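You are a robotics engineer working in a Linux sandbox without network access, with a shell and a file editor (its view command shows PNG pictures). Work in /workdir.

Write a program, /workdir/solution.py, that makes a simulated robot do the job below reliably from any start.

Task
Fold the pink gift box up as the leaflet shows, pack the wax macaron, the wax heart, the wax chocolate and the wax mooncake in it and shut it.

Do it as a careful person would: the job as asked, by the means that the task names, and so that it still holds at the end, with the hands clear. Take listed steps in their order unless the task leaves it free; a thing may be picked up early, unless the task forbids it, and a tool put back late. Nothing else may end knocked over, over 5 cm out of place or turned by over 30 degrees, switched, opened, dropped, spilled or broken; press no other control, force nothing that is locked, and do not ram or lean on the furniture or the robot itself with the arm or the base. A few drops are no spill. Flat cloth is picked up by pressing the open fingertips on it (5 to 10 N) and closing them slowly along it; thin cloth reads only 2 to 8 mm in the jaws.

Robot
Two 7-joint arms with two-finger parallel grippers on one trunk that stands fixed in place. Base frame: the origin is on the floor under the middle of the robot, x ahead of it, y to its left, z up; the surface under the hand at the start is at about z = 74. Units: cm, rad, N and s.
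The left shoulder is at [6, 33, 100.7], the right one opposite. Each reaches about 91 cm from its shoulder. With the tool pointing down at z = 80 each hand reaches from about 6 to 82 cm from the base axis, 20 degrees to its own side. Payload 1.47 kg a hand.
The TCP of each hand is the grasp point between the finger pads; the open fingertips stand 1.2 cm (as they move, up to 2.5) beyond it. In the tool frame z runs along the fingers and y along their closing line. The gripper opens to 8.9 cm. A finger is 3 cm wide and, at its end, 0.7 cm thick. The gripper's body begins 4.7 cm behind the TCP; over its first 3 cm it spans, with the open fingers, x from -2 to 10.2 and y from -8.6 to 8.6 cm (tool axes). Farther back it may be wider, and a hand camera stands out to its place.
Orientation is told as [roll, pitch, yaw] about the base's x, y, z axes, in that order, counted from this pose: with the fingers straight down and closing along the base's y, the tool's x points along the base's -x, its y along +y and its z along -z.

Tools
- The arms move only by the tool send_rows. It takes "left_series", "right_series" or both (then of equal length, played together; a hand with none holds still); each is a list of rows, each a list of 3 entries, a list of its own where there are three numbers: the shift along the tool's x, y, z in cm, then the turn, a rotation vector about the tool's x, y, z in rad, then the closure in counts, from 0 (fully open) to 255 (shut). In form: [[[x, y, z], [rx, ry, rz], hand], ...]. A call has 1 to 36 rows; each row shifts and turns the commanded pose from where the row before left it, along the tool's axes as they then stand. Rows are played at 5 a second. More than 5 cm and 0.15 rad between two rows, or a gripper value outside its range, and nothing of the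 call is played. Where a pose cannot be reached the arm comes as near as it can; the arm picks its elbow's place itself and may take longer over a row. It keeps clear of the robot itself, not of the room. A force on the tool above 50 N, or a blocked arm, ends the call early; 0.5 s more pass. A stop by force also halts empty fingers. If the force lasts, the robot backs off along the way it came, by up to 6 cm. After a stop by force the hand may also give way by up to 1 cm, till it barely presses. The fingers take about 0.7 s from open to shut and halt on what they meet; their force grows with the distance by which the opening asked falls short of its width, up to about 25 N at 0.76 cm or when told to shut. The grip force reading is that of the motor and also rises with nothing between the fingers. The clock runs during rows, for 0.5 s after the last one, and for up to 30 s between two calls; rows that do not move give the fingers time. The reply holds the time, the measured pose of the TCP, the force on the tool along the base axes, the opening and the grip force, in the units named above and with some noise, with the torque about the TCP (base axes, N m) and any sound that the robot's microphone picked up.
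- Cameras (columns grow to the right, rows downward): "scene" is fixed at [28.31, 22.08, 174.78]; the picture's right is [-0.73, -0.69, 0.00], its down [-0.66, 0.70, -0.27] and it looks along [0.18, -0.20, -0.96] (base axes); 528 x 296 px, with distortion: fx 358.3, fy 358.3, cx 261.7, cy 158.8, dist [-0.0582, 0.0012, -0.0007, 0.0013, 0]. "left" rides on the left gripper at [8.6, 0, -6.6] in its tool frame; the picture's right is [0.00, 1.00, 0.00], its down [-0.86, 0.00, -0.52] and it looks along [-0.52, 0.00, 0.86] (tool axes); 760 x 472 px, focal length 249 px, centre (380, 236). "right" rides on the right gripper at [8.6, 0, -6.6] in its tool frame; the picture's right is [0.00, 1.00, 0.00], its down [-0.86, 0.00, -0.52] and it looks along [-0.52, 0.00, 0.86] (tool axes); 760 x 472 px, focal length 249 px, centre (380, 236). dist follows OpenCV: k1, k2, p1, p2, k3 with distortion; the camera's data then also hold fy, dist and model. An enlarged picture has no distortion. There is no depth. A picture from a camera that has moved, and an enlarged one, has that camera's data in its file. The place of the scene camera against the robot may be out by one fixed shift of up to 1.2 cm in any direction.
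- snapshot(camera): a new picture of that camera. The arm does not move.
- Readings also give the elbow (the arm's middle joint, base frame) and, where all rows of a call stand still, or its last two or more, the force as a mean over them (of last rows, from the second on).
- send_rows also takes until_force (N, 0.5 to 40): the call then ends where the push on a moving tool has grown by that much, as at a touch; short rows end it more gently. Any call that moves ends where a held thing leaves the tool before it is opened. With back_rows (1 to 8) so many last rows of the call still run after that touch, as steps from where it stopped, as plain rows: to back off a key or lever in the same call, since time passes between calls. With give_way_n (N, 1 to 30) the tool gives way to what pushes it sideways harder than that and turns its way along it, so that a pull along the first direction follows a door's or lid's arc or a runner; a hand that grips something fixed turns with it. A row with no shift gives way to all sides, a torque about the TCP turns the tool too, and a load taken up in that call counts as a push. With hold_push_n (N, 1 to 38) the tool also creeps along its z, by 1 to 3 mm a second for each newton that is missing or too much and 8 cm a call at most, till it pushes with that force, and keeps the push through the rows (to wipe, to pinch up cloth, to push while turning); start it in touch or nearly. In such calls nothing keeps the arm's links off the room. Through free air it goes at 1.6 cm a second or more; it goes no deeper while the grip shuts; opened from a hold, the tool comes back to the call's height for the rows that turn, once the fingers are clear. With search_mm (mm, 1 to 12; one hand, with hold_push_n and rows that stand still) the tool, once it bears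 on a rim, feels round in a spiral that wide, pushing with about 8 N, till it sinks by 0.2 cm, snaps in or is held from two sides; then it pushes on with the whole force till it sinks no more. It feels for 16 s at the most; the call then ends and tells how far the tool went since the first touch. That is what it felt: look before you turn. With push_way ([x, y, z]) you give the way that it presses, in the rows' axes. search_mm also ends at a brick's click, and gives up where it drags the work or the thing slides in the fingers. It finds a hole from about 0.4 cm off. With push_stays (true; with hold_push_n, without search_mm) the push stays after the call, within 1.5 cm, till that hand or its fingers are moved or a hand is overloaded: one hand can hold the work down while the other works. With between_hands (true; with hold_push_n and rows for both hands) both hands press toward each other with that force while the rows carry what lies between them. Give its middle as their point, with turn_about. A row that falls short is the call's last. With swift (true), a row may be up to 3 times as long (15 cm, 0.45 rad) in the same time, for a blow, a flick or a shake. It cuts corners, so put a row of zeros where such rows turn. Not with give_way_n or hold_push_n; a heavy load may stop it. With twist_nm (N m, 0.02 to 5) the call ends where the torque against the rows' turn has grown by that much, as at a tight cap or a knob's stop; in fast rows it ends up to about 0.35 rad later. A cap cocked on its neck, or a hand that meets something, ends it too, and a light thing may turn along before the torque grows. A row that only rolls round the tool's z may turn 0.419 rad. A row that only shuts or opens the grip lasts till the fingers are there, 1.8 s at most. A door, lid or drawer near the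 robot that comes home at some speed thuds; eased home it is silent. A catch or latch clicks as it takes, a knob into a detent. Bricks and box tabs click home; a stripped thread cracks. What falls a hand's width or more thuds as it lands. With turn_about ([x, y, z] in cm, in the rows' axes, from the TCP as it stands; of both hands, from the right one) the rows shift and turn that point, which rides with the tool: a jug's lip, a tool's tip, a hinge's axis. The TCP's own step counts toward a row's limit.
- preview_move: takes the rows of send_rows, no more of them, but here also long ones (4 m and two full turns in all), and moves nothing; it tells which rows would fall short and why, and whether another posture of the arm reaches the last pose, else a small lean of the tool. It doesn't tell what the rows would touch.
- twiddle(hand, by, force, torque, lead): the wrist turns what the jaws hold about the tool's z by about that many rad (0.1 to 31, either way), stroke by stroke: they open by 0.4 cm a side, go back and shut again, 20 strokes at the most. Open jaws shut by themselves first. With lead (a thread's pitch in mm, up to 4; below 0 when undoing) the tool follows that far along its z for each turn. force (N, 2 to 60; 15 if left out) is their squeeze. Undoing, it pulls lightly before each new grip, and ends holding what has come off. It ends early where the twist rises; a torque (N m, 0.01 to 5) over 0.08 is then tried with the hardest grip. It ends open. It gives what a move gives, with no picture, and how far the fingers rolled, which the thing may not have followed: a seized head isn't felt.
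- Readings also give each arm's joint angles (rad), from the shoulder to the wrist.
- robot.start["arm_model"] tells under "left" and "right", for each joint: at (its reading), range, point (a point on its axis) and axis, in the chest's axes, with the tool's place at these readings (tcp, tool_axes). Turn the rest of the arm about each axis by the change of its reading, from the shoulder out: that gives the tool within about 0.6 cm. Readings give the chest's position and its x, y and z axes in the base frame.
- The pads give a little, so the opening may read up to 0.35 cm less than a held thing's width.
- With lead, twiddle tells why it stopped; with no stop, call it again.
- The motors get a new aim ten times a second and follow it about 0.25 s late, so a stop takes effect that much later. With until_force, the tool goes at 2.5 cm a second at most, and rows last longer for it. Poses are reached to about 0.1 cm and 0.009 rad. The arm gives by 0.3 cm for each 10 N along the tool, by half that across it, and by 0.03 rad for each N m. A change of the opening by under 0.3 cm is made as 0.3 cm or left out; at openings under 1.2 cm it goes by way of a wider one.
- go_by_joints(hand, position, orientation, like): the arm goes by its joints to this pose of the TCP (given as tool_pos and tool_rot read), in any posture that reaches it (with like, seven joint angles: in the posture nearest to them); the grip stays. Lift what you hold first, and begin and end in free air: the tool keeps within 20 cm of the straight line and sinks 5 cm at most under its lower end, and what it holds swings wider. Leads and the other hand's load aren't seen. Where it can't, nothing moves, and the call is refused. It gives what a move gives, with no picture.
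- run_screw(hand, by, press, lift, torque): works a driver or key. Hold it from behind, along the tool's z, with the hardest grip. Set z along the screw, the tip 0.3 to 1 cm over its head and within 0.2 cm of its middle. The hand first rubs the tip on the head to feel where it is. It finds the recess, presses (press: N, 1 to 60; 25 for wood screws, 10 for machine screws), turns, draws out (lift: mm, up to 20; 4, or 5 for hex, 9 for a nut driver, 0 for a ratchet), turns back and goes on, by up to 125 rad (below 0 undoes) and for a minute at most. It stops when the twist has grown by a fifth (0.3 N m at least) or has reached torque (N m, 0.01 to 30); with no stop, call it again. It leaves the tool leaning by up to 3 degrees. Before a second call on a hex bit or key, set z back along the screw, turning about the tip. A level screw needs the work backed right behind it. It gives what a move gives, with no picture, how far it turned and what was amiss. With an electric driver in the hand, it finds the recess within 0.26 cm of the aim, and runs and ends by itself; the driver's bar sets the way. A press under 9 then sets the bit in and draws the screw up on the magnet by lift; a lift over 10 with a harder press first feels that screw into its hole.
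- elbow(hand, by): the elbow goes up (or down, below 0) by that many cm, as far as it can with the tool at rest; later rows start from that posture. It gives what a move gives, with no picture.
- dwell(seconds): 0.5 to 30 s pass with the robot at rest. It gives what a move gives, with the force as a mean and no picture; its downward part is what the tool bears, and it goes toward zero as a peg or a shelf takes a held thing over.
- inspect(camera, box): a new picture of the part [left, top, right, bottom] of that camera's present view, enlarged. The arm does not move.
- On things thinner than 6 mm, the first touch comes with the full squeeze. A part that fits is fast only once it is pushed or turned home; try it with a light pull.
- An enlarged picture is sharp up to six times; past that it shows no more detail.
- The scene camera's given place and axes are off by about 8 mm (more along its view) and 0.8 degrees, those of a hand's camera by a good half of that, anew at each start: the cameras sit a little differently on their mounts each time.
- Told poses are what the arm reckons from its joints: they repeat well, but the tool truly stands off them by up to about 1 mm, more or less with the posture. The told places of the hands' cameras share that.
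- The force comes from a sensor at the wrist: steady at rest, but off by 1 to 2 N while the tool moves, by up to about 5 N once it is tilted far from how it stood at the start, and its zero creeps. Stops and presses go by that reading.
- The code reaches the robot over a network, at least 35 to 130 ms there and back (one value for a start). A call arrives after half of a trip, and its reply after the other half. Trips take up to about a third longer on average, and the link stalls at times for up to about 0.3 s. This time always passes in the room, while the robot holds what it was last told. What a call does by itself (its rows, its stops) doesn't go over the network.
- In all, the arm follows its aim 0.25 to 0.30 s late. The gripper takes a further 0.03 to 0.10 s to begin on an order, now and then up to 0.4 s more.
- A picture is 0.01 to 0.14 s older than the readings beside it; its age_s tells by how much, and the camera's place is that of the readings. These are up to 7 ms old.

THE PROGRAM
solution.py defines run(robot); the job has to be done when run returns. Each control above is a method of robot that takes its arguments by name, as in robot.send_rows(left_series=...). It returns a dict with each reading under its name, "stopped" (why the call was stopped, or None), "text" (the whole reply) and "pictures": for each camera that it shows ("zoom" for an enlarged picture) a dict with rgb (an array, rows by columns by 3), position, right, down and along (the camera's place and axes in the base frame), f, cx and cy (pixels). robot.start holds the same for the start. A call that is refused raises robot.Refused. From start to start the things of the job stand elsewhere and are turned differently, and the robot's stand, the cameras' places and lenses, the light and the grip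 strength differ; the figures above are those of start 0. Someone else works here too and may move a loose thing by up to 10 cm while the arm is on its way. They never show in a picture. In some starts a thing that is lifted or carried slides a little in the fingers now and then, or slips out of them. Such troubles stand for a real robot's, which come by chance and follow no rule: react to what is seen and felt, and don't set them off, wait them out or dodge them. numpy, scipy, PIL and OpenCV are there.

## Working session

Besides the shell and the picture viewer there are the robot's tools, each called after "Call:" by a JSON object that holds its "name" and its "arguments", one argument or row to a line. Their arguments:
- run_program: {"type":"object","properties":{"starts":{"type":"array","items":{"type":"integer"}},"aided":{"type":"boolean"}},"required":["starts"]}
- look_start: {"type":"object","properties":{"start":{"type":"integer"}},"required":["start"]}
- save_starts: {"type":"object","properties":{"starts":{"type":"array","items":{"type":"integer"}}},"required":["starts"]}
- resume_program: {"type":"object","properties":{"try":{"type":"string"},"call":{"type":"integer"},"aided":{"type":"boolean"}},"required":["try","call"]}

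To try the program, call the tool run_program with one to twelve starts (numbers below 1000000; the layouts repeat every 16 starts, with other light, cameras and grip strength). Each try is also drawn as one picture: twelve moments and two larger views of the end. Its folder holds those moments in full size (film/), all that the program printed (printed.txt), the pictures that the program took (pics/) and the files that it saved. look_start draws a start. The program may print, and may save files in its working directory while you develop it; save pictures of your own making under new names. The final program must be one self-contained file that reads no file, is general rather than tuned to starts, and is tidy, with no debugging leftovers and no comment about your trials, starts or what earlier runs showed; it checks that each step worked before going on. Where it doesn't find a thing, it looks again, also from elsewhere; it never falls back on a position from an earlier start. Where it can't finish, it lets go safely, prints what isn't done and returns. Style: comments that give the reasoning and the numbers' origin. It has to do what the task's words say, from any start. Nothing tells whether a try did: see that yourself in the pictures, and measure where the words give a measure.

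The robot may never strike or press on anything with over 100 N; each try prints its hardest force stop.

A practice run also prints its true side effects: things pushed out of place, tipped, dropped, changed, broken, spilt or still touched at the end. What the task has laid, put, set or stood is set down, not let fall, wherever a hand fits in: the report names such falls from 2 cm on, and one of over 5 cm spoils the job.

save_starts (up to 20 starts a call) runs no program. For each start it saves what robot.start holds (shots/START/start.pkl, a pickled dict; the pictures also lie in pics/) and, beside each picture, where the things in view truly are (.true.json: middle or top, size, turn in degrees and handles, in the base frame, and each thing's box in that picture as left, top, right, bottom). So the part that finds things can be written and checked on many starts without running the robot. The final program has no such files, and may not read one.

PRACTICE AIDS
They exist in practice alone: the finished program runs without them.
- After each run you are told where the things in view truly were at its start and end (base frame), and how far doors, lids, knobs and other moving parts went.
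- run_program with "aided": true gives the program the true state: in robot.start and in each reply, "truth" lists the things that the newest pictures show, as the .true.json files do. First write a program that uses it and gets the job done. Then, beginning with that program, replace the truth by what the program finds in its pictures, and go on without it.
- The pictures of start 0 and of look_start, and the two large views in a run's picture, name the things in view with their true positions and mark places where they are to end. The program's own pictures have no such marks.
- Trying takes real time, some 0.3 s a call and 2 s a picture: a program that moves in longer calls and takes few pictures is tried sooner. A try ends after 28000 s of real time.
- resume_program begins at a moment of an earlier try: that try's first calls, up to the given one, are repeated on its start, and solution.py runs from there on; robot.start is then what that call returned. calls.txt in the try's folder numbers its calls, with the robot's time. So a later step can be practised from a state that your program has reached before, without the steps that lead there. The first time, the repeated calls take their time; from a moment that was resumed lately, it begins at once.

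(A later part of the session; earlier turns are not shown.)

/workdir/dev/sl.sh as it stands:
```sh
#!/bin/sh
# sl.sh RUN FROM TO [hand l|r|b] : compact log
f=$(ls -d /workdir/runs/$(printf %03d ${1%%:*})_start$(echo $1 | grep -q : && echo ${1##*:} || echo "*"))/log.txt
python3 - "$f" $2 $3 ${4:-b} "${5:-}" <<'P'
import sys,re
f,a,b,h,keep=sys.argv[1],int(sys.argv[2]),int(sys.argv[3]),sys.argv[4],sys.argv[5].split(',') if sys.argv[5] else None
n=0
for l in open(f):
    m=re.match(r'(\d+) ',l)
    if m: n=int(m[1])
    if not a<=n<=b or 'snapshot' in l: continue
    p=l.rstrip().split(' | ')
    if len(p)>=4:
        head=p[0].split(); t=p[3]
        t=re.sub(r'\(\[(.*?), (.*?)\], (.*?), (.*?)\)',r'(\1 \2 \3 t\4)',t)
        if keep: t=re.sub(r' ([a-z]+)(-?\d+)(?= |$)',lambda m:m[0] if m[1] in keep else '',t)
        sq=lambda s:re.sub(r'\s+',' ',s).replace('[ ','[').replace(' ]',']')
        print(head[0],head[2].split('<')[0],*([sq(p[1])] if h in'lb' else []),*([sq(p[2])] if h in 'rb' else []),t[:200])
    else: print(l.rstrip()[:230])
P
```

```bash
cd /workdir && for s in 0 3 5 6 7 8 9; do echo $s $(grep 'drag_up:1205' runs/075_start$s/log.txt | cut -d' ' -f1 | tr '\n' ' '); done; sh dev/sl.sh 75:9 290 372 l fw,wt,iw,fs,ns,ffe,nfe | cut -c1-170
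```

```text
0 84 113 210
3 144 172 319 329 340 351
5 84 112 232 242 253
6 62 90 187
7 180 209 318 328 338 348 383 392 402 412 447 456 467 477 511 521 531 541
8 107 136 233 243 253 263 297 307 317 327 361
9 101 130 235 246
290 bear_down:731 l [-0.17 -12.07 11.99] F[-0.1 -0.5 0.2] w0.00 (49.7 -0.2 -179.0 t0) fw45 wt14 ns81 nfe90 fs78 ffe89
291 bear_down:731 l [-0.17 -12.07 11.99] F[-0. -0.2 0.1] w0.00 (49.7 -0.2 -179.0 t0) fw45 wt14 ns81 nfe90 fs78 ffe89
292 roll_front:1345 l [-10.39 -2.06 3.02] F[-0.2 -0.1 0.3] w0.00 (49.7 -0.2 -179.0 t0) fw45 wt14 ns81 nfe90 fs78 ffe89
293 roll_front:1346 l [-8.9 -2.31 3.11] F[-8. -0.8 -1.] w0.00 (49.5 -0.1 -178.0 t0) fw45 wt14 ns81 nfe90 fs92 ffe89
294 roll_front:1347 l [-10.45 -2.06 10.06] F[-0.2 -0.1 0.] w0.00 (49.5 -0.1 -178.0 t0) fw45 wt14 ns81 nfe90 fs85 ffe89
295 roll_front:1345 l [10.54 -2.03 3.02] F[-0. -0.3 0.4] w0.00 (49.5 -0.1 -178.0 t0) fw45 wt14 ns81 nfe90 fs85 ffe89
296 roll_front:1346 l [8.87 -2.01 3.] F[6.1 -1.4 2.4] w0.00 (49.5 -0.1 -178.0 t0) fw45 wt14 ns92 nfe90 fs85 ffe89
297 roll_front:1347 l [10.59 -2.04 10.08] F[0.4 -0.1 -0.2] w0.00 (49.6 -0.1 -178.0 t0) fw45 wt14 ns88 nfe90 fs85 ffe89
298 roll_front:1349 l [0.07 -14.05 10.94] F[-0.2 -0.1 0.5] w0.00 (49.6 -0.1 -178.0 t0) fw45 wt14 ns88 nfe90 fs85 ffe89
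look 299 roll_front:1350 s0.79 [49.66 -0.14  1.78] err [ 0.06 -0.04 -0.22]
300 roll_front:1355 l [0.13 -13.19 8.12] F[0.2 0.2 -0.7] w2.48 (49.6 -0.1 -178.0 t0) fw45 wt14 ns88 nfe90 fs85 ffe89
301 roll_front:1356 l [0.13 -8.31 6.6] F[0.4 -0.9 0.5] w2.48 (49.6 -0.1 -178.0 t0) fw67 wt16 iw2 ns88 nfe90 fs85 ffe89
302 roll_front:1357 l [0.12 -6.04 6.89] F[0.2 -0.9 0.8] w5.00 (49.6 -0.1 -178.0 t0) fw84 wt18 iw3 ns88 nfe90 fs85 ffe89
303 roll_front:1362 l [0.14 -4.3 7.33] F[0.4 -2. 0.6] w4.96 (49.6 -0.1 -178.0 t0) fw91 wt24 iw6 ns88 nfe90 fs85 ffe90
304 roll_front:1362 l [0.08 -3.5 6.86] F[0.1 -2.6 0.8] w5.00 (49.6 -0.1 -178.0 t0) fw91 wt33 iw10 ns88 nfe90 fs85 ffe91
305 roll_front:1362 l [0.07 -2.96 6.15] F[0.1 -2.5 2.4] w5.00 (49.6 -0.1 -178.0 t0) fw91 wt45 iw12 ns88 nfe91 fs85 ffe92
306 roll_front:1362 l [0.07 -2.46 5.3] F[-0.2 -1.2 2.7] w4.76 (49.6 -0.1 -178.0 t0) fw91 wt61 iw11 ns88 nfe93 fs85 ffe95
307 roll_front:1362 l [0.12 -2.22 4.41] F[0.1 -1.9 3.2] w4.35 (49.6 -0.1 -178.0 t0) fw91 wt75 iw11 ns88 nfe92 fs87 ffe96
308 roll_front:1362 l [0.12 -2.23 3.61] F[0.5 -1.1 3.6] w4.07 (49.6 -0.1 -178.0 t0) fw91 wt88 iw11 ns89 nfe92 fs89 ffe96
309 roll_front:1362 l [0.1 -2.45 2.96] F[0.5 -0. 4.1] w3.64 (49.6 -0.1 -178.0 t0) fw91 wt98 iw13 ns90 nfe92 fs91 ffe95
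310 roll_front:1362 l [0.11 -2.76 2.51] F[0.9 -0.7 5.4] w3.28 (49.6 -0.1 -178.0 t0) fw91 wt98 iw22 ns90 nfe91 fs91 ffe94
311 roll_front:1362 l [0.11 -3. 2.01] F[0. 0.4 4.2] w3.12 (49.6 -0.1 -178.0 t0) fw91 wt98 iw34 ns90 nfe91 fs91 ffe93
312 roll_front:1367 l [0.14 -2.86 1.58] F[0.1 -0.7 4.1] w3.23 (49.6 -0.1 -178.0 t0) fw90 wt98 iw38 ns90 nfe90 fs90 ffe91
313 roll_front:1367 l [0.15 -2.63 1.05] F[-0.6 1.5 1.6] w3.56 (49.6 -0.1 -178.0 t0) fw90 wt98 iw37 ns90 nfe90 fs90 ffe90
314 roll_front:1367 l [0.13 -2.91 0.44] F[0.1 -1.4 0.3] w3.68 (49.6 -0.5 -178.0 t0) fw79 wt56 iw25 ns88 nfe89 fs85 ffe89 stopped in row 1 (left hand): the held thing left
##   ! 314 roll_front:1367 stopped in row 1 (left hand): the held thing left the tool; the commanded pose is now the measured one
315 bear_down:731 l [0.14 -2.97 0.44] F[-0.4 -1.6 0.4] w3.68 (49.6 -0.5 -178.0 t0) fw80 wt56 iw25 ns88 nfe89 fs85 ffe89
316 bear_down:731 l [0.16 -2.93 0.45] F[-0.7 -1.7 0.5] w3.68 (49.6 -0.5 -178.0 t0) fw80 wt56 iw25 ns88 nfe89 fs85 ffe89
317 bear_down:731 l [0.17 -2.92 0.45] F[-0.9 -1.6 0.4] w3.68 (49.6 -0.5 -178.0 t0) fw80 wt55 iw25 ns88 nfe89 fs85 ffe89
318 bear_down:731 l [0.17 -2.93 0.45] F[-0.8 -1.5 0.] w3.68 (49.6 -0.5 -178.0 t0) fw80 wt55 iw25 ns88 nfe89 fs85 ffe89
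319 roll_front:1367 l [0.14 -2.68 0.48] F[2.3 -2. 1.] w3.68 (49.6 -0.5 -178.0 t0) fw84 wt52 iw25 ns88 nfe89 fs85 ffe89
320 roll_front:1367 l [0.16 -3.21 0.49] F[3.2 -2.6 2.7] w3.64 (49.6 -0.5 -178.0 t0) fw83 wt49 iw28 ns88 nfe89 fs85 ffe89
321 roll_front:1367 l [0.14 -3.65 0.45] F[4.1 -2.4 2.] w3.64 (49.6 -0.5 -178.0 t0) fw80 wt49 iw31 ns88 nfe89 fs85 ffe89
322 roll_front:1367 l [0.16 -4.15 0.38] F[3.7 -1.1 1.1] w3.60 (49.6 -0.5 -178.0 t0) fw77 wt50 iw33 ns88 nfe89 fs85 ffe89
323 roll_front:1367 l [0.15 -4.64 0.33] F[2.4 0.2 0.3] w3.60 (49.6 -0.5 -178.0 t0) fw73 wt52 iw35 ns88 nfe89 fs85 ffe89
324 roll_front:1367 l [0.13 -5.13 0.36] F[3.1 0.3 0.3] w3.56 (49.6 -0.5 -178.0 t0) fw70 wt54 iw36 ns88 nfe89 fs85 ffe89
325 roll_front:1367 l [0.13 -5.52 0.39] F[3.3 0.3 0.3] w3.51 (49.6 -0.5 -178.0 t0) fw67 wt55 iw36 ns88 nfe89 fs85 ffe89
326 roll_front:1371 l [0.1 -5.55 0.48] F[5. -2.1 1.3] w3.51 (49.6 -0.5 -178.0 t0) fw71 wt53 iw33 ns88 nfe89 fs85 ffe89
327 roll_front:1371 l [0.09 -5.54 0.47] F[2.2 -0.7 0.2] w3.51 (49.6 -0.5 -178.0 t0) fw71 wt53 iw33 ns88 nfe89 fs85 ffe89
328 roll_front:1371 l [0.09 -5.54 0.49] F[2.1 -0.9 0.4] w3.51 (49.6 -0.5 -178.0 t0) fw71 wt53 iw33 ns88 nfe89 fs85 ffe89
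329 roll_front:1373 l [-0.03 -5.95 1.07] F[-1.5 0. 1.2] w8.88 (49.6 -0.5 -178.0 t0) fw48 wt58 iw22 ns88 nfe89 fs85 ffe89
## Trying again, since the tabs did not reach their slots
330 rise:699 l [0.02 -5.99 1.] F[0.2 -0. 0.8] w8.88 (49.5 -0.5 -179.0 t0) fw46 wt59 iw22 ns88 nfe89 fs85 ffe89
331 grip:648 l [-0.01 -5.99 1.] F[-0. -0.1 0.5] w8.88 (49.5 -0.5 -179.0 t0) fw46 wt59 iw22 ns88 nfe89 fs85 ffe89
332 let_go:1715 l [-0.08 -6.03 7.03] F[0.1 -0.1 0.5] w8.88 (49.5 -0.5 -179.0 t0) fw46 wt56 iw21 ns88 nfe89 fs85 ffe89
333 let_go:1715 l [-0.08 -6.01 7.01] F[-0.2 0. 0.4] w8.88 (49.5 -0.5 -179.0 t0) fw46 wt56 iw21 ns88 nfe89 fs85 ffe89
334 rise:699 l [-0.01 -5.96 10.01] F[0.1 -0.1 0.5] w8.88 (49.5 -0.5 -179.0 t0) fw46 wt56 iw21 ns88 nfe89 fs85 ffe89
335 rise:699 l [0.01 -6.03 11.96] F[-0.2 0. 0.4] w8.88 (49.5 -0.5 -179.0 t0) fw46 wt56 iw21 ns88 nfe89 fs85 ffe89
336 swing:705 l [0. -7.97 13.14] F[0.1 0.3 0.3] w8.88 (49.5 -0.5 -179.0 t0) fw46 wt56 iw21 ns88 nfe89 fs85 ffe89
337 swing:709 l [-0.05 -8.02 11.98] F[-0.1 -0. 0.4] w0.00 (49.5 -0.5 -179.0 t0) fw46 wt56 iw21 ns88 nfe89 fs85 ffe89
338 rise:699 l [-0.06 -8.02 11.98] F[-0.3 0.2 0.6] w0.00 (49.5 -0.5 -179.0 t0) fw46 wt56 iw21 ns88 nfe89 fs85 ffe89
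339 rise:699 l [-0.05 -8.02 11.98] F[-0.5 -0.2 0.2] w0.00 (49.5 -0.5 -179.0 t0) fw46 wt56 iw21 ns88 nfe89 fs85 ffe89
340 swing:705 l [-0.05 -8.02 11.98] F[-0.2 0. 0.4] w0.00 (49.5 -0.5 -179.0 t0) fw46 wt56 iw21 ns88 nfe89 fs85 ffe89
## look 342 stand_by:952 s0.95 [49.64 -0.46  0.92] err [ 0.14  0.04 -0.08] fw47/46 wt49/56 iw29/21
343 swing:705 l [-0.02 -12.02 11.95] F[-0.1 -0.2 0.5] w0.00 (49.5 -0.5 -179.0 t0) fw46 wt56 iw21 nfe89 ffe89
344 swing:705 l [-0.04 -11.99 11.97] F[-0. -0.3 0.3] w0.00 (49.5 -0.5 -179.0 t0) fw46 wt56 iw21 ns88 nfe89 ffe89
look 345 hold_base:1194<roll_front:1342 s0.92 [49.51 -0.64  1.  ] err [ 0.01 -0.14  0.  ]
346 press:720 l [-0.19 -12.18 11.97] F[-0.2 0.1 0.5] w0.00 (49.5 -0.5 -179.0 t0) fw46 wt56 iw21 ns88 nfe89 fs85 ffe89
347 press:722 l [-0.19 -12.17 11.97] F[-0.2 0. 0.5] w0.00 (49.6 -0.5 -179.0 t0) fw46 wt56 iw21 ns88 nfe89 fs85 ffe89
348 bear_down:731 l [-0.17 -12.17 11.98] F[-0.2 -0.3 0.2] w0.00 (49.6 -0.5 -179.0 t0) fw46 wt56 iw21 ns88 nfe89 fs85 ffe89
349 bear_down:731 l [-0.16 -12.17 11.99] F[-0.2 0. 0.2] w0.00 (49.6 -0.5 -179.0 t0) fw46 wt56 iw21 ns88 nfe89 fs85 ffe89
350 bear_down:731 l [-0.17 -12.18 11.99] F[-0.3 -0.2 0.3] w0.00 (49.6 -0.5 -179.0 t0) fw46 wt56 iw21 ns88 nfe89 fs85 ffe89
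351 bear_down:731 l [-0.16 -12.17 11.99] F[-0.2 0. 0.5] w0.00 (49.6 -0.5 -179.0 t0) fw46 wt56 iw21 ns88 nfe89 fs85 ffe89
352 bear_down:731 l [-0.17 -12.18 11.98] F[-0.1 0. 0.5] w0.00 (49.6 -0.5 -179.0 t0) fw46 wt56 iw21 ns88 nfe89 fs85 ffe89
353 bear_down:731 l [-0.17 -12.18 11.99] F[-0.3 -0.2 0.4] w0.00 (49.6 -0.5 -179.0 t0) fw46 wt56 iw21 ns88 nfe89 fs85 ffe89
354 roll_front:1345 l [-10.45 -1.98 2.97] F[-0. -0.1 0.1] w0.00 (49.6 -0.5 -179.0 t0) fw46 wt56 iw21 ns88 nfe89 fs85 ffe89
355 roll_front:1346 l [-8.9 -2.16 3.08] F[-7.6 -0.1 -0.8] w0.00 (49.5 -0.4 -178.0 t0) fw46 wt56 iw21 ns88 nfe89 fs92 ffe89
356 roll_front:1347 l [-10.54 -1.96 10.05] F[-0.1 -0.1 -0.1] w0.00 (49.5 -0.4 -178.0 t0) fw46 wt56 iw21 ns88 nfe89 fs85 ffe89
357 roll_front:1345 l [10.48 -2.01 3.09] F[-0.1 -0.1 0.5] w0.00 (49.5 -0.4 -178.0 t0) fw46 wt56 iw21 ns88 nfe89 fs85 ffe89
358 roll_front:1346 l [8.71 -1.89 3.02] F[5.3 -0.4 1.4] w0.00 (49.6 -0.5 -178.0 t0) fw46 wt56 iw21 ns92 nfe89 fs85 ffe89
359 roll_front:1347 l [10.51 -1.94 10.06] F[-0.2 -0.1 0.3] w0.00 (49.7 -0.5 -178.0 t0) fw46 wt56 iw21 ns88 nfe89 fs85 ffe89
360 roll_front:1349 l [-0.08 -13.95 10.95] F[0. 0.1 0.2] w0.00 (49.7 -0.5 -178.0 t0) fw46 wt56 iw21 ns88 nfe89 fs85 ffe89
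look 361 roll_front:1350 s0.79 [49.81 -0.42  1.43] err [ 0.11  0.08 -0.57]
362 roll_front:1355 l [-0.1 -13.09 8.14] F[-0.1 0.6 0.5] w2.48 (49.7 -0.5 -178.0 t0) fw46 wt56 iw21 ns88 nfe89 fs85 ffe89
363 roll_front:1356 l [-0.06 -8.17 6.63] F[0.2 0.3 -0.2] w2.48 (49.7 -0.5 -178.0 t0) fw46 wt56 iw21 ns88 nfe89 fs85 ffe89
364 roll_front:1357 l [-0.03 -5.95 6.82] F[0.1 0.3 0.1] w5.00 (49.7 -0.5 -178.0 t0) fw46 wt56 iw21 ns88 nfe89 fs85 ffe89
365 roll_front:1362 l [-0.13 -4.18 7.46] F[0.4 -1.9 2.3] w5.04 (49.7 -0.5 -178.0 t0) fw66 wt56 iw21 ns88 nfe89 fs85 ffe89
366 roll_front:1362 l [-0.02 -3.4 6.79] F[0.4 -1.4 1.] w5.04 (49.7 -0.5 -178.0 t0) fw74 wt56 iw21 ns88 nfe89 fs85 ffe89
367 roll_front:1362 l [-0.13 -2.81 6.09] F[0.7 -3.4 1.8] w5.04 (49.7 -0.5 -178.0 t0) fw84 wt55 iw21 ns88 nfe89 fs85 ffe89
368 roll_front:1362 l [-0.08 -2.32 5.2] F[-0.6 -2.6 0.5] w4.80 (49.7 -0.5 -178.0 t0) fw86 wt59 iw22 ns88 nfe89 fs85 ffe89
369 roll_front:1362 l [-0.02 -2.14 4.24] F[1. -1. 0.9] w4.24 (49.7 -0.5 -178.0 t0) fw90 wt68 iw25 ns88 nfe90 fs86 ffe94
370 roll_front:1362 l [-0.12 -2.2 3.5] F[-0.2 -0.5 2.] w3.92 (49.7 -0.5 -178.0 t0) fw90 wt76 iw28 ns88 nfe90 fs87 ffe95
371 roll_front:1362 l [-0.12 -2.49 2.81] F[1.2 -0.4 2.3] w3.49 (49.7 -0.5 -178.0 t0) fw90 wt86 iw32 ns89 nfe91 fs88 ffe94
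372 roll_front:1362 l [-0.11 -2.77 2.4] F[-0.3 -0.8 2.5] w3.23 (49.7 -0.5 -178.0 t0) fw90 wt92 iw35 ns89 nfe91 fs89 ffe93
```

```bash
cd /workdir && for s in 0 3 5 6 8 9; do echo start $s; sh dev/sl.sh 75:$s 0 999 l fw,wt,iw | grep 'roll_front:136[27]' | cut -c1-120 | sed -n '8,14p'; done; sh dev/sl.sh 75:9 372 390 l fw,wt,iw | cut -c1-120
```

```text
start 0
##   ! 272 roll_front:1362 stopped in row 2 (left hand): the held thing left the tool; the commanded pose is now the mea
278 roll_front:1362 l [0.01 -2.49 2.79] F[2.2 -1.4 5.5] w3.60 (46.7 -0.1 -179.0 t0) fw91 wt98 iw16
279 roll_front:1362 l [0.01 -2.76 2.36] F[2.1 -1.1 5.6] w3.32 (46.7 -0.1 -179.0 t0) fw91 wt98 iw25
280 roll_front:1362 l [-0.02 -3.13 2.03] F[1.3 -1.8 6.8] w2.92 (46.7 -0.1 -179.0 t0) fw91 wt99 iw35
281 roll_front:1367 l [-0.02 -2.87 1.52] F[-0.7 -0.3 4.5] w3.25 (46.7 -0.1 -179.0 t0) fw91 wt98 iw38
282 roll_front:1367 l [-0.09 -2.75 1.14] F[1. -1.5 5.5] w3.28 (46.7 -0.1 -179.0 t0) fw91 wt98 iw41
283 roll_front:1367 l [-0.08 -2.73 0.44] F[0.1 -0.9 3.8] w3.32 (46.7 -0.1 -179.0 t0) fw91 wt98 iw42
start 3
##   ! 414 roll_front:1362 stopped in row 2 (left hand): the held thing left the tool; the commanded pose is now the mea
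419 roll_front:1362 l [0.02 -2.53 2.69] F[1.3 0.3 5.2] w3.58 (57.3 -4.2 -177.0 t0) fw91 wt99 iw17
420 roll_front:1362 l [0.03 -2.75 2.31] F[0.7 1.1 5.1] w3.33 (57.3 -4.2 -177.0 t0) fw91 wt99 iw25
421 roll_front:1362 l [0. -3.12 2.04] F[0.8 0.9 5.8] w3.01 (57.3 -4.2 -177.0 t0) fw91 wt99 iw34
422 roll_front:1367 l [-0.01 -2.9 1.51] F[-0.8 1.1 4.3] w3.26 (57.3 -4.2 -177.0 t0) fw91 wt98 iw38
423 roll_front:1367 l [-0.02 -2.71 1.] F[-1.3 1.8 2.7] w3.33 (57.3 -4.2 -177.0 t0) fw91 wt98 iw41
424 roll_front:1367 l [0.03 -2.68 0.42] F[0.3 0.8 3.1] w3.36 (57.3 -4.2 -177.0 t0) fw90 wt98 iw41
start 5
316 roll_front:1362 l [0.03 -2.69 2.71] F[0.4 0.1 2.9] w3.36 (46.7 -0.1 -177.0 t0) fw91 wt98 iw19 stopped in row 1 (left
##   ! 316 roll_front:1362 stopped in row 1 (left hand): the held thing left the tool; the commanded pose is now the mea
321 roll_front:1362 l [-0.01 -2.72 2.38] F[0.6 0.3 5.4] w3.33 (46.7 -0.1 -177.0 t0) fw91 wt99 iw24
322 roll_front:1362 l [-0.02 -3.02 2.04] F[-0.1 1.5 4.3] w3.08 (46.7 -0.1 -177.0 t0) fw91 wt98 iw32
323 roll_front:1367 l [0.08 -2.83 1.46] F[-0.5 1.3 3.3] w3.36 (46.7 -0.1 -177.0 t0) fw91 wt98 iw37
324 roll_front:1367 l [0.02 -2.64 1.13] F[0. 0.3 4.] w3.39 (46.7 -0.1 -177.0 t0) fw91 wt98 iw40
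325 roll_front:1367 l [0.09 -2.67 0.48] F[-0.1 2.4 1.8] w3.39 (46.7 -0.1 -177.0 t0) fw90 wt98 iw40
start 6
247 roll_front:1362 l [0.08 -2.74 2.56] F[1.3 1.2 5.4] w3.36 (52.1 0.0 -179.0 t0) fw90 wt98 iw22
248 roll_front:1362 l [0.08 -3.02 2.31] F[1. 0.4 3.3] w3.04 (52.1 0.0 -179.0 t0) fw90 wt98 iw30 stopped in row 1 (left h
##   ! 248 roll_front:1362 stopped in row 1 (left hand): the held thing left the tool; the commanded pose is now the mea
254 roll_front:1362 l [0.04 -3.07 1.96] F[1.4 0.3 5.5] w3.00 (52.1 0.1 -179.0 t0) fw90 wt98 iw35
255 roll_front:1367 l [0.04 -2.83 1.46] F[0.3 1. 4.3] w3.33 (52.1 0.1 -179.0 t0) fw91 wt98 iw38
256 roll_front:1367 l [-0.02 -2.67 1.09] F[0.5 0.4 4.8] w3.36 (52.1 0.1 -179.0 t0) fw91 wt98 iw41
257 roll_front:1367 l [-0. -2.65 0.48] F[-0.5 1.9 3.3] w3.36 (52.1 0.1 -179.0 t0) fw90 wt98 iw41
start 8
435 roll_front:1362 l [0.02 -2.68 2.59] F[0.6 -0.1 4.6] w3.28 (52.6 0.1 -178.0 t0) fw91 wt98 iw22
436 roll_front:1362 l [0.14 -3. 2.09] F[-0.3 -0.3 1.4] w3.00 (52.6 0.1 -178.0 t0) fw90 wt97 iw36 stopped in row 1 (left 
##   ! 436 roll_front:1362 stopped in row 1 (left hand): the held thing left the tool; the commanded pose is now the mea
442 roll_front:1362 l [0.08 -3.07 2.] F[1.3 0.9 3.1] w2.95 (52.7 0.1 -178.0 t0) fw90 wt98 iw37
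443 roll_front:1367 l [-0.04 -2.82 1.56] F[0.2 0.6 2.6] w3.32 (52.7 0.1 -178.0 t0) fw90 wt98 iw39
444 roll_front:1367 l [-0.07 -2.64 1.19] F[0.1 0.1 3.] w3.32 (52.7 0.1 -178.0 t0) fw90 wt98 iw41
445 roll_front:1367 l [0.02 -2.65 0.45] F[-0.1 1.4 1.4] w3.36 (52.7 0.1 -178.0 t0) fw90 wt98 iw41
start 9
310 roll_front:1362 l [0.11 -2.76 2.51] F[0.9 -0.7 5.4] w3.28 (49.6 -0.1 -178.0 t0) fw91 wt98 iw22
311 roll_front:1362 l [0.11 -3. 2.01] F[0. 0.4 4.2] w3.12 (49.6 -0.1 -178.0 t0) fw91 wt98 iw34
312 roll_front:1367 l [0.14 -2.86 1.58] F[0.1 -0.7 4.1] w3.23 (49.6 -0.1 -178.0 t0) fw90 wt98 iw38
313 roll_front:1367 l [0.15 -2.63 1.05] F[-0.6 1.5 1.6] w3.56 (49.6 -0.1 -178.0 t0) fw90 wt98 iw37
314 roll_front:1367 l [0.13 -2.91 0.44] F[0.1 -1.4 0.3] w3.68 (49.6 -0.5 -178.0 t0) fw79 wt56 iw25 stopped in row 1 (lef
##   ! 314 roll_front:1367 stopped in row 1 (left hand): the held thing left the tool; the commanded pose is now the mea
319 roll_front:1367 l [0.14 -2.68 0.48] F[2.3 -2. 1.] w3.68 (49.6 -0.5 -178.0 t0) fw84 wt52 iw25
372 roll_front:1362 l [-0.11 -2.77 2.4] F[-0.3 -0.8 2.5] w3.23 (49.7 -0.5 -178.0 t0) fw90 wt92 iw35
373 roll_front:1362 l [-0.14 -3.09 2.08] F[0.3 -1.5 4.1] w2.93 (49.7 -0.5 -178.0 t0) fw91 wt96 iw38
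374 roll_front:1367 l [-0.1 -2.84 1.64] F[-0.1 -0.8 4.] w3.23 (49.7 -0.5 -178.0 t0) fw89 wt96 iw39
375 roll_front:1367 l [-0.13 -2.71 1.24] F[-0.3 -1.7 4.6] w3.28 (49.7 -0.5 -178.0 t0) fw90 wt97 iw42
376 roll_front:1367 l [-0.15 -2.7 0.65] F[-0.7 -1.4 3.9] w3.32 (49.7 -0.5 -178.0 t0) fw89 wt97 iw42
377 roll_front:1367 l [-0.12 -3.07 0.44] F[-1.4 -0.3 0.4] w3.12 (49.6 -0.5 -178.0 t0) fw89 wt97 iw48
378 roll_front:1367 l [-0.12 -3.69 0.46] F[-1.6 -2.3 0.] w2.32 (49.6 -0.5 -178.0 t1) fw88 wt93 iw65
379 roll_front:1367 l [-0.02 -4.03 0.39] F[0.6 0.2 1.] w2.20 (49.7 -0.5 -178.0 t0) fw88 wt88 iw73 stopped in row 1 (left
##   ! 379 roll_front:1367 stopped in row 1 (left hand): the held thing left the tool; the commanded pose is now the mea
380 bear_down:731 l [0.01 -4.06 0.35] F[-1.9 -0.1 0.1] w2.20 (49.7 -0.5 -178.0 t0) fw88 wt88 iw73
381 bear_down:731 l [0.01 -4.04 0.36] F[-2.7 -0.6 0.5] w2.20 (49.7 -0.5 -178.0 t0) fw88 wt88 iw73
382 bear_down:731 l [0.02 -4.07 0.35] F[-2.7 -0.6 0.2] w2.20 (49.7 -0.5 -178.0 t0) fw88 wt88 iw73
383 bear_down:731 l [0.03 -4.07 0.35] F[-2.5 -0.6 0.4] w2.20 (49.7 -0.5 -178.0 t0) fw88 wt88 iw73
384 roll_front:1367 l [0.01 -4.07 0.35] F[-1.5 1.6 0.3] w2.20 (49.7 -0.5 -178.0 t0) fw88 wt88 iw73
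385 roll_front:1367 l [0.04 -4.6 0.4] F[-1.3 3.3 0.3] w1.72 (49.7 -0.5 -178.0 t0) fw89 wt76 iw92
386 roll_front:1367 l [0.05 -5.18 0.42] F[-0.3 1. 2.] w0.97 (49.7 -0.4 -178.0 t0) fw90 wt74 iw107
387 roll_front:1367 l [0.05 -5.36 0.43] F[0.3 2.7 2.9] w0.97 (49.7 -0.4 -178.0 t0) fw90 wt74 iw106
388 roll_front:1371 l [0.1 -5.54 0.4] F[-0.1 0.1 0.4] w1.27 (49.7 -0.4 -178.0 t0) fw89 wt78 iw101
389 roll_front:1371 l [0.01 -5.5 0.41] F[-0.1 -0.3 0.2] w1.55 (49.7 -0.4 -178.0 t0) fw89 wt78 iw100
390 roll_front:1371 l [0.03 -5.51 0.44] F[-0.2 -0.1 0.1] w2.37 (49.7 -0.4 -178.0 t0) fw89 wt78 iw100
```

```bash
cd /workdir && grep -h '^carried' runs/075_start*/log.txt runs/069*/log.txt | cut -c1-200 | head -50; cat dev/t_slide.py; cat dev/mk.sh
```

```text
carried mac[52.3 24.6][ 0.1 -0.1] hea[64.2 36. ][-0.4 -0.2] cho[ 62.1 -28.6][ 0.1 -0. ] moo[ 42.8 -28.8][ 0.1 -0. ]
carried mac[52.2 24.7][0. 0.] hea[64.2 36. ][-0.4 -0.2] cho[57.7 12.5][0.1 0.1] moo[ 42.8 -28.9][ 0.1 -0.1]
carried mac[52.2 24.7][-0.  0.] hea[64.2 36. ][-0.4 -0.2] cho[57.7 12.5][0.1 0.1] moo[42.8 12.4][0.2 0. ]
carried mac[50.3 -2. ][ 0.1 -0.2] hea[64.2 36. ][-0.4 -0.2] cho[57.3 12.4][-0.3 -0. ] moo[42.5 12.3][-0.1 -0.1]
carried mac[50.4 -2. ][ 0.1 -0.2] hea[44.  -1.5][-0.3 -0.4] cho[57.6 12.2][-0.  -0.2] moo[42.5 12.3][-0.1 -0.1]
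carried mac[50.3 -2. ][ 0.  -0.2] hea[43.9 -1.6][-0.5 -0.5] cho[50.2  2.9][-0.1 -0.1] moo[42.7 12.3][ 0.1 -0.1]
carried mac[50.4 -2. ][ 0.1 -0.1] hea[44.  -1.6][-0.4 -0.5] cho[50.3  2.9][-0.  0.] moo[43.9  2.8][-0.  -0.1]
carried mac[60.8 15.2][-0.2  0. ] hea[74.1  8.2][-0.4  0.1] cho[ 53. -43.][-0.3 -0.1] moo[ 75.1 -29.5][-0.3 -0.1]
carried mac[60.9 15.2][-0.1  0. ] hea[74.1  8.4][-0.4  0.3] cho[ 53.2 -43.1][-0.1 -0.2] moo[ 75.5 -38.1][-0.3 -0.1]
carried mac[62.5 16.4][-0.  0.] hea[74.1  8.1][-0.4  0. ] cho[ 53.2 -43.1][-0.1 -0.2] moo[ 75.4 -38.3][-0.4 -0.3]
carried mac[62.4 16.4][-0.1  0. ] hea[71.4 12.4][-0.4  0.2] cho[ 53.2 -43.1][-0.1 -0.2] moo[ 75.4 -38.3][-0.4 -0.3]
carried mac[62.5 16.4][-0.  0.] hea[71.4 12.4][-0.4  0.2] cho[52.4 12.5][ 0. -0.] moo[ 75.4 -38.3][-0.4 -0.3]
carried mac[62.4 16.4][-0.1  0. ] hea[71.4 12.4][-0.4  0.2] cho[52.3 12.4][-0.1 -0.1] moo[51.5 18.8][-0.1 -0. ]
carried mac[60.9 -1.8][ 0.  -0.2] hea[71.6 12.4][-0.2  0.2] cho[52.3 12.5][-0.1 -0. ] moo[51.5 18.8][-0.1  0. ]
carried mac[61.1 -1.9][ 0.1 -0.2] hea[54.6 -2. ][-0.4 -0. ] cho[52.3 12.5][-0.1 -0. ] moo[51.5 18.8][-0.1  0. ]
carried mac[61.  -1.9][ 0.  -0.2] hea[54.6 -2.1][-0.4 -0.1] cho[60.7  3. ][-0.  -0.2] moo[51.6 18.8][-0. -0.]
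carried mac[61.1 -1.9][ 0.1 -0.2] hea[54.7 -2. ][-0.3 -0. ] cho[60.7  3.1][-0.  -0.1] moo[54.4  2.9][-0.1 -0.1]
carried mac[66.8 24. ][ 0. -0.] hea[45.2 20.3][0.4 0. ] cho[ 65.5 -26. ][-0.2  0.1] moo[ 54.3 -27.6][-0.1  0.1]
carried mac[66.8 24. ][ 0. -0.] hea[45.  20.4][0.2 0.1] cho[57.5 12.3][-0.1  0.2] moo[ 54.2 -27.4][-0.2  0.3]
carried mac[66.8 24. ][ 0. -0.] hea[45.1 20.2][ 0.3 -0.1] cho[57.5 12.3][-0.1  0.2] moo[42.6 12.3][-0.   0.1]
carried mac[50.1 -2.8][ 0.1 -0.2] hea[45.3 20.3][ 0.5 -0. ] cho[57.5 12.2][-0.1  0.1] moo[42.7 12.3][0.1 0.1]
carried mac[50.2 -2.8][ 0.2 -0.2] hea[43.8 -2.8][ 0.3 -0.2] cho[57.5 12.1][-0.1 -0. ] moo[42.6 12.3][-0.   0.1]
carried mac[50.1 -2.8][-0.  -0.1] hea[43.7 -2.9][ 0.2 -0.3] cho[49.7  1.9][ 0.1 -0.1] moo[42.7 12.4][0.1 0.2]
carried mac[50.2 -2.8][ 0.1 -0.1] hea[43.8 -2.8][ 0.2 -0.1] cho[49.8  2. ][ 0.1 -0. ] moo[43.4  1.8][0. 0.]
carried mac[56.8 24.3][-0.1  0.1] hea[70.2 27.6][-0.2  0.4] cho[57.5 12.4][-0.2  0. ] moo[ 55.  -28.7][-0.1  0.2]
carried mac[57.  24.3][0.1 0.1] hea[70.2 27.6][-0.2  0.4] cho[57.5 12.5][-0.2  0.1] moo[47.6 12.4][-0.1  0.1]
carried mac[55.1 -2.4][ 0.  -0.1] hea[70.3 27.5][-0.1  0.3] cho[57.6 12.5][-0.1  0.1] moo[47.7 12.3][-0.  0.]
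carried mac[ 53.8 -11.7][-0.   0.1] hea[47.7 -2.2][ 0.4 -0.6] cho[56.3 11.2][-0.  0.] moo[47.7 12.3][ 0. -0.]
carried mac[ 53.8 -11.7][-0.   0.1] hea[47.7 -2.2][ 0.4 -0.6] cho[54.7  2.6][-0.1  0.1] moo[47.7 12.4][0.  0.1]
carried mac[ 53.8 -11.7][-0.   0.1] hea[47.7 -2.2][ 0.5 -0.2] cho[54.8  2.5][-0.  0.] moo[48.6  2.3][0.  0.1]
carried mac[56.4 20.6][ 0.1 -0.3] hea[69.8 27.9][ 0.3 -0.1] cho[ 58.8 -32.8][ 0.2 -0.1] moo[ 76.1 -11.6][ 0.2 -0. ]
carried mac[56.9 24.8][-0. -0.] hea[67.7 28.4][0.1 0.4] cho[ 52.3 -28.6][-0.3 -0.1] moo[ 45.8 -16.1][-0.3  0.1]
carried mac[56.9 24.8][-0. -0.] hea[67.7 28.4][0.1 0.4] cho[ 52.8 -28.7][ 0.2 -0.2] moo[ 60.6 -27.6][-0.1 -0. ]
carried mac[56.9 24.8][ 0. -0.] hea[67.8 28.2][0.2 0.2] cho[56.8 12.5][-0.1  0.1] moo[ 60.6 -27.6][-0.1  0. ]
carried mac[57.1 24.7][ 0.2 -0.1] hea[67.8 28.2][0.2 0.2] cho[56.7 12.5][-0.2  0.1] moo[47.6 12.5][-0.1  0.1]
carried mac[55.8 -2.5][-0.  -0.2] hea[67.8 28.2][0.2 0.2] cho[56.7 12.4][-0.2  0. ] moo[47.6 12.4][-0.1  0. ]
carried mac[55.9 -2.5][ 0.1 -0.1] hea[49.7 -2.6][ 0.3 -0.3] cho[56.8 12.4][-0.1  0. ] moo[47.6 12.5][-0.1  0.1]
carried mac[55.8 -2.6][-0.1 -0.2] hea[49.5 -2.6][ 0.1 -0.3] cho[55.5  2.4][-0.1 -0.1] moo[47.7 12.5][-0.   0.1]
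carried mac[55.9 -2.6][ 0.  -0.2] hea[49.7 -2.6][ 0.3 -0.3] cho[55.6  2.4][-0.1 -0.1] moo[49.3  2.1][-0.1 -0.1]
carried mac[45.8 20.5][0.2 0. ] hea[54.4 23. ][-0.2  0.6] cho[57.8 12.6][-0.1  0.1] moo[ 51.2 -42.1][-0.   0.4]
carried mac[45.8 20.6][0.2 0.1] hea[54.6 22.8][0.  0.4] cho[57.9 12.6][0.  0.1] moo[45.2 12.4][0.1 0.1]
carried mac[53.3 -1.8][ 0.1 -0.1] hea[54.6 22.7][0.  0.3] cho[58.  12.5][ 0.1 -0. ] moo[45.2 12.3][ 0.1 -0. ]
carried mac[53.4 -1.8][ 0.2 -0.1] hea[46.5 -1.8][-0.3 -0.2] cho[57.9 12.5][0. 0.] moo[45.2 12.3][ 0.1 -0. ]
carried mac[53.4 -1.8][ 0.2 -0.1] hea[46.4 -1.8][-0.4 -0.2] cho[53.2  3. ][0.1 0. ] moo[45.2 12.3][0.1 0. ]
carried mac[53.5 -1.8][ 0.3 -0.1] hea[46.5 -1.8][-0.3 -0.2] cho[53.3  3. ][ 0.2 -0. ] moo[46.9  3. ][ 0.1 -0. ]
carried mac[52.3 24.7][0.1 0. ] hea[64.3 36. ][-0.3 -0.2] cho[ 62.  -28.6][-0.  0.] moo[ 42.8 -28.8][0.1 0. ]
carried mac[34.4 20.3][ 0.1 -0.1] hea[45.6 23.5][-0.5 -0.2] cho[40.9 12.3][ 0.2 -0.1] moo[ 67.8 -29.1][ 0.1 -0.1]
carried mac[34.3 20. ][ 0.  -0.4] hea[45.8 23.3][-0.3 -0.4] cho[40.8 12.1][ 0.1 -0.3] moo[53.2 12.4][ 0.1 -0.2]
carried mac[49.4 -3.4][ 0.  -0.3] hea[45.6 23.5][-0.5 -0.2] cho[40.6 12.4][-0.1 -0. ] moo[53.  12.6][-0.1 -0. ]
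carried mac[49.6 -3.4][ 0.1 -0.2] hea[43.3 -3.9][ 0.3 -0.4] cho[41.  12.4][ 0.3 -0. ] moo[53.  12.6][-0.1 -0. ]

def _test(robot):
    del STEPS[1:]
    _run0(robot)
#!/bin/sh
# mk.sh            -> final program;  mk.sh dev/dbg.py [test.py] -> with logging
cd /workdir; cat src/[a-z]_*.py "$@" > solution.py; python3 -m py_compile solution.py; python3 -m pyflakes solution.py 2>/dev/null
```

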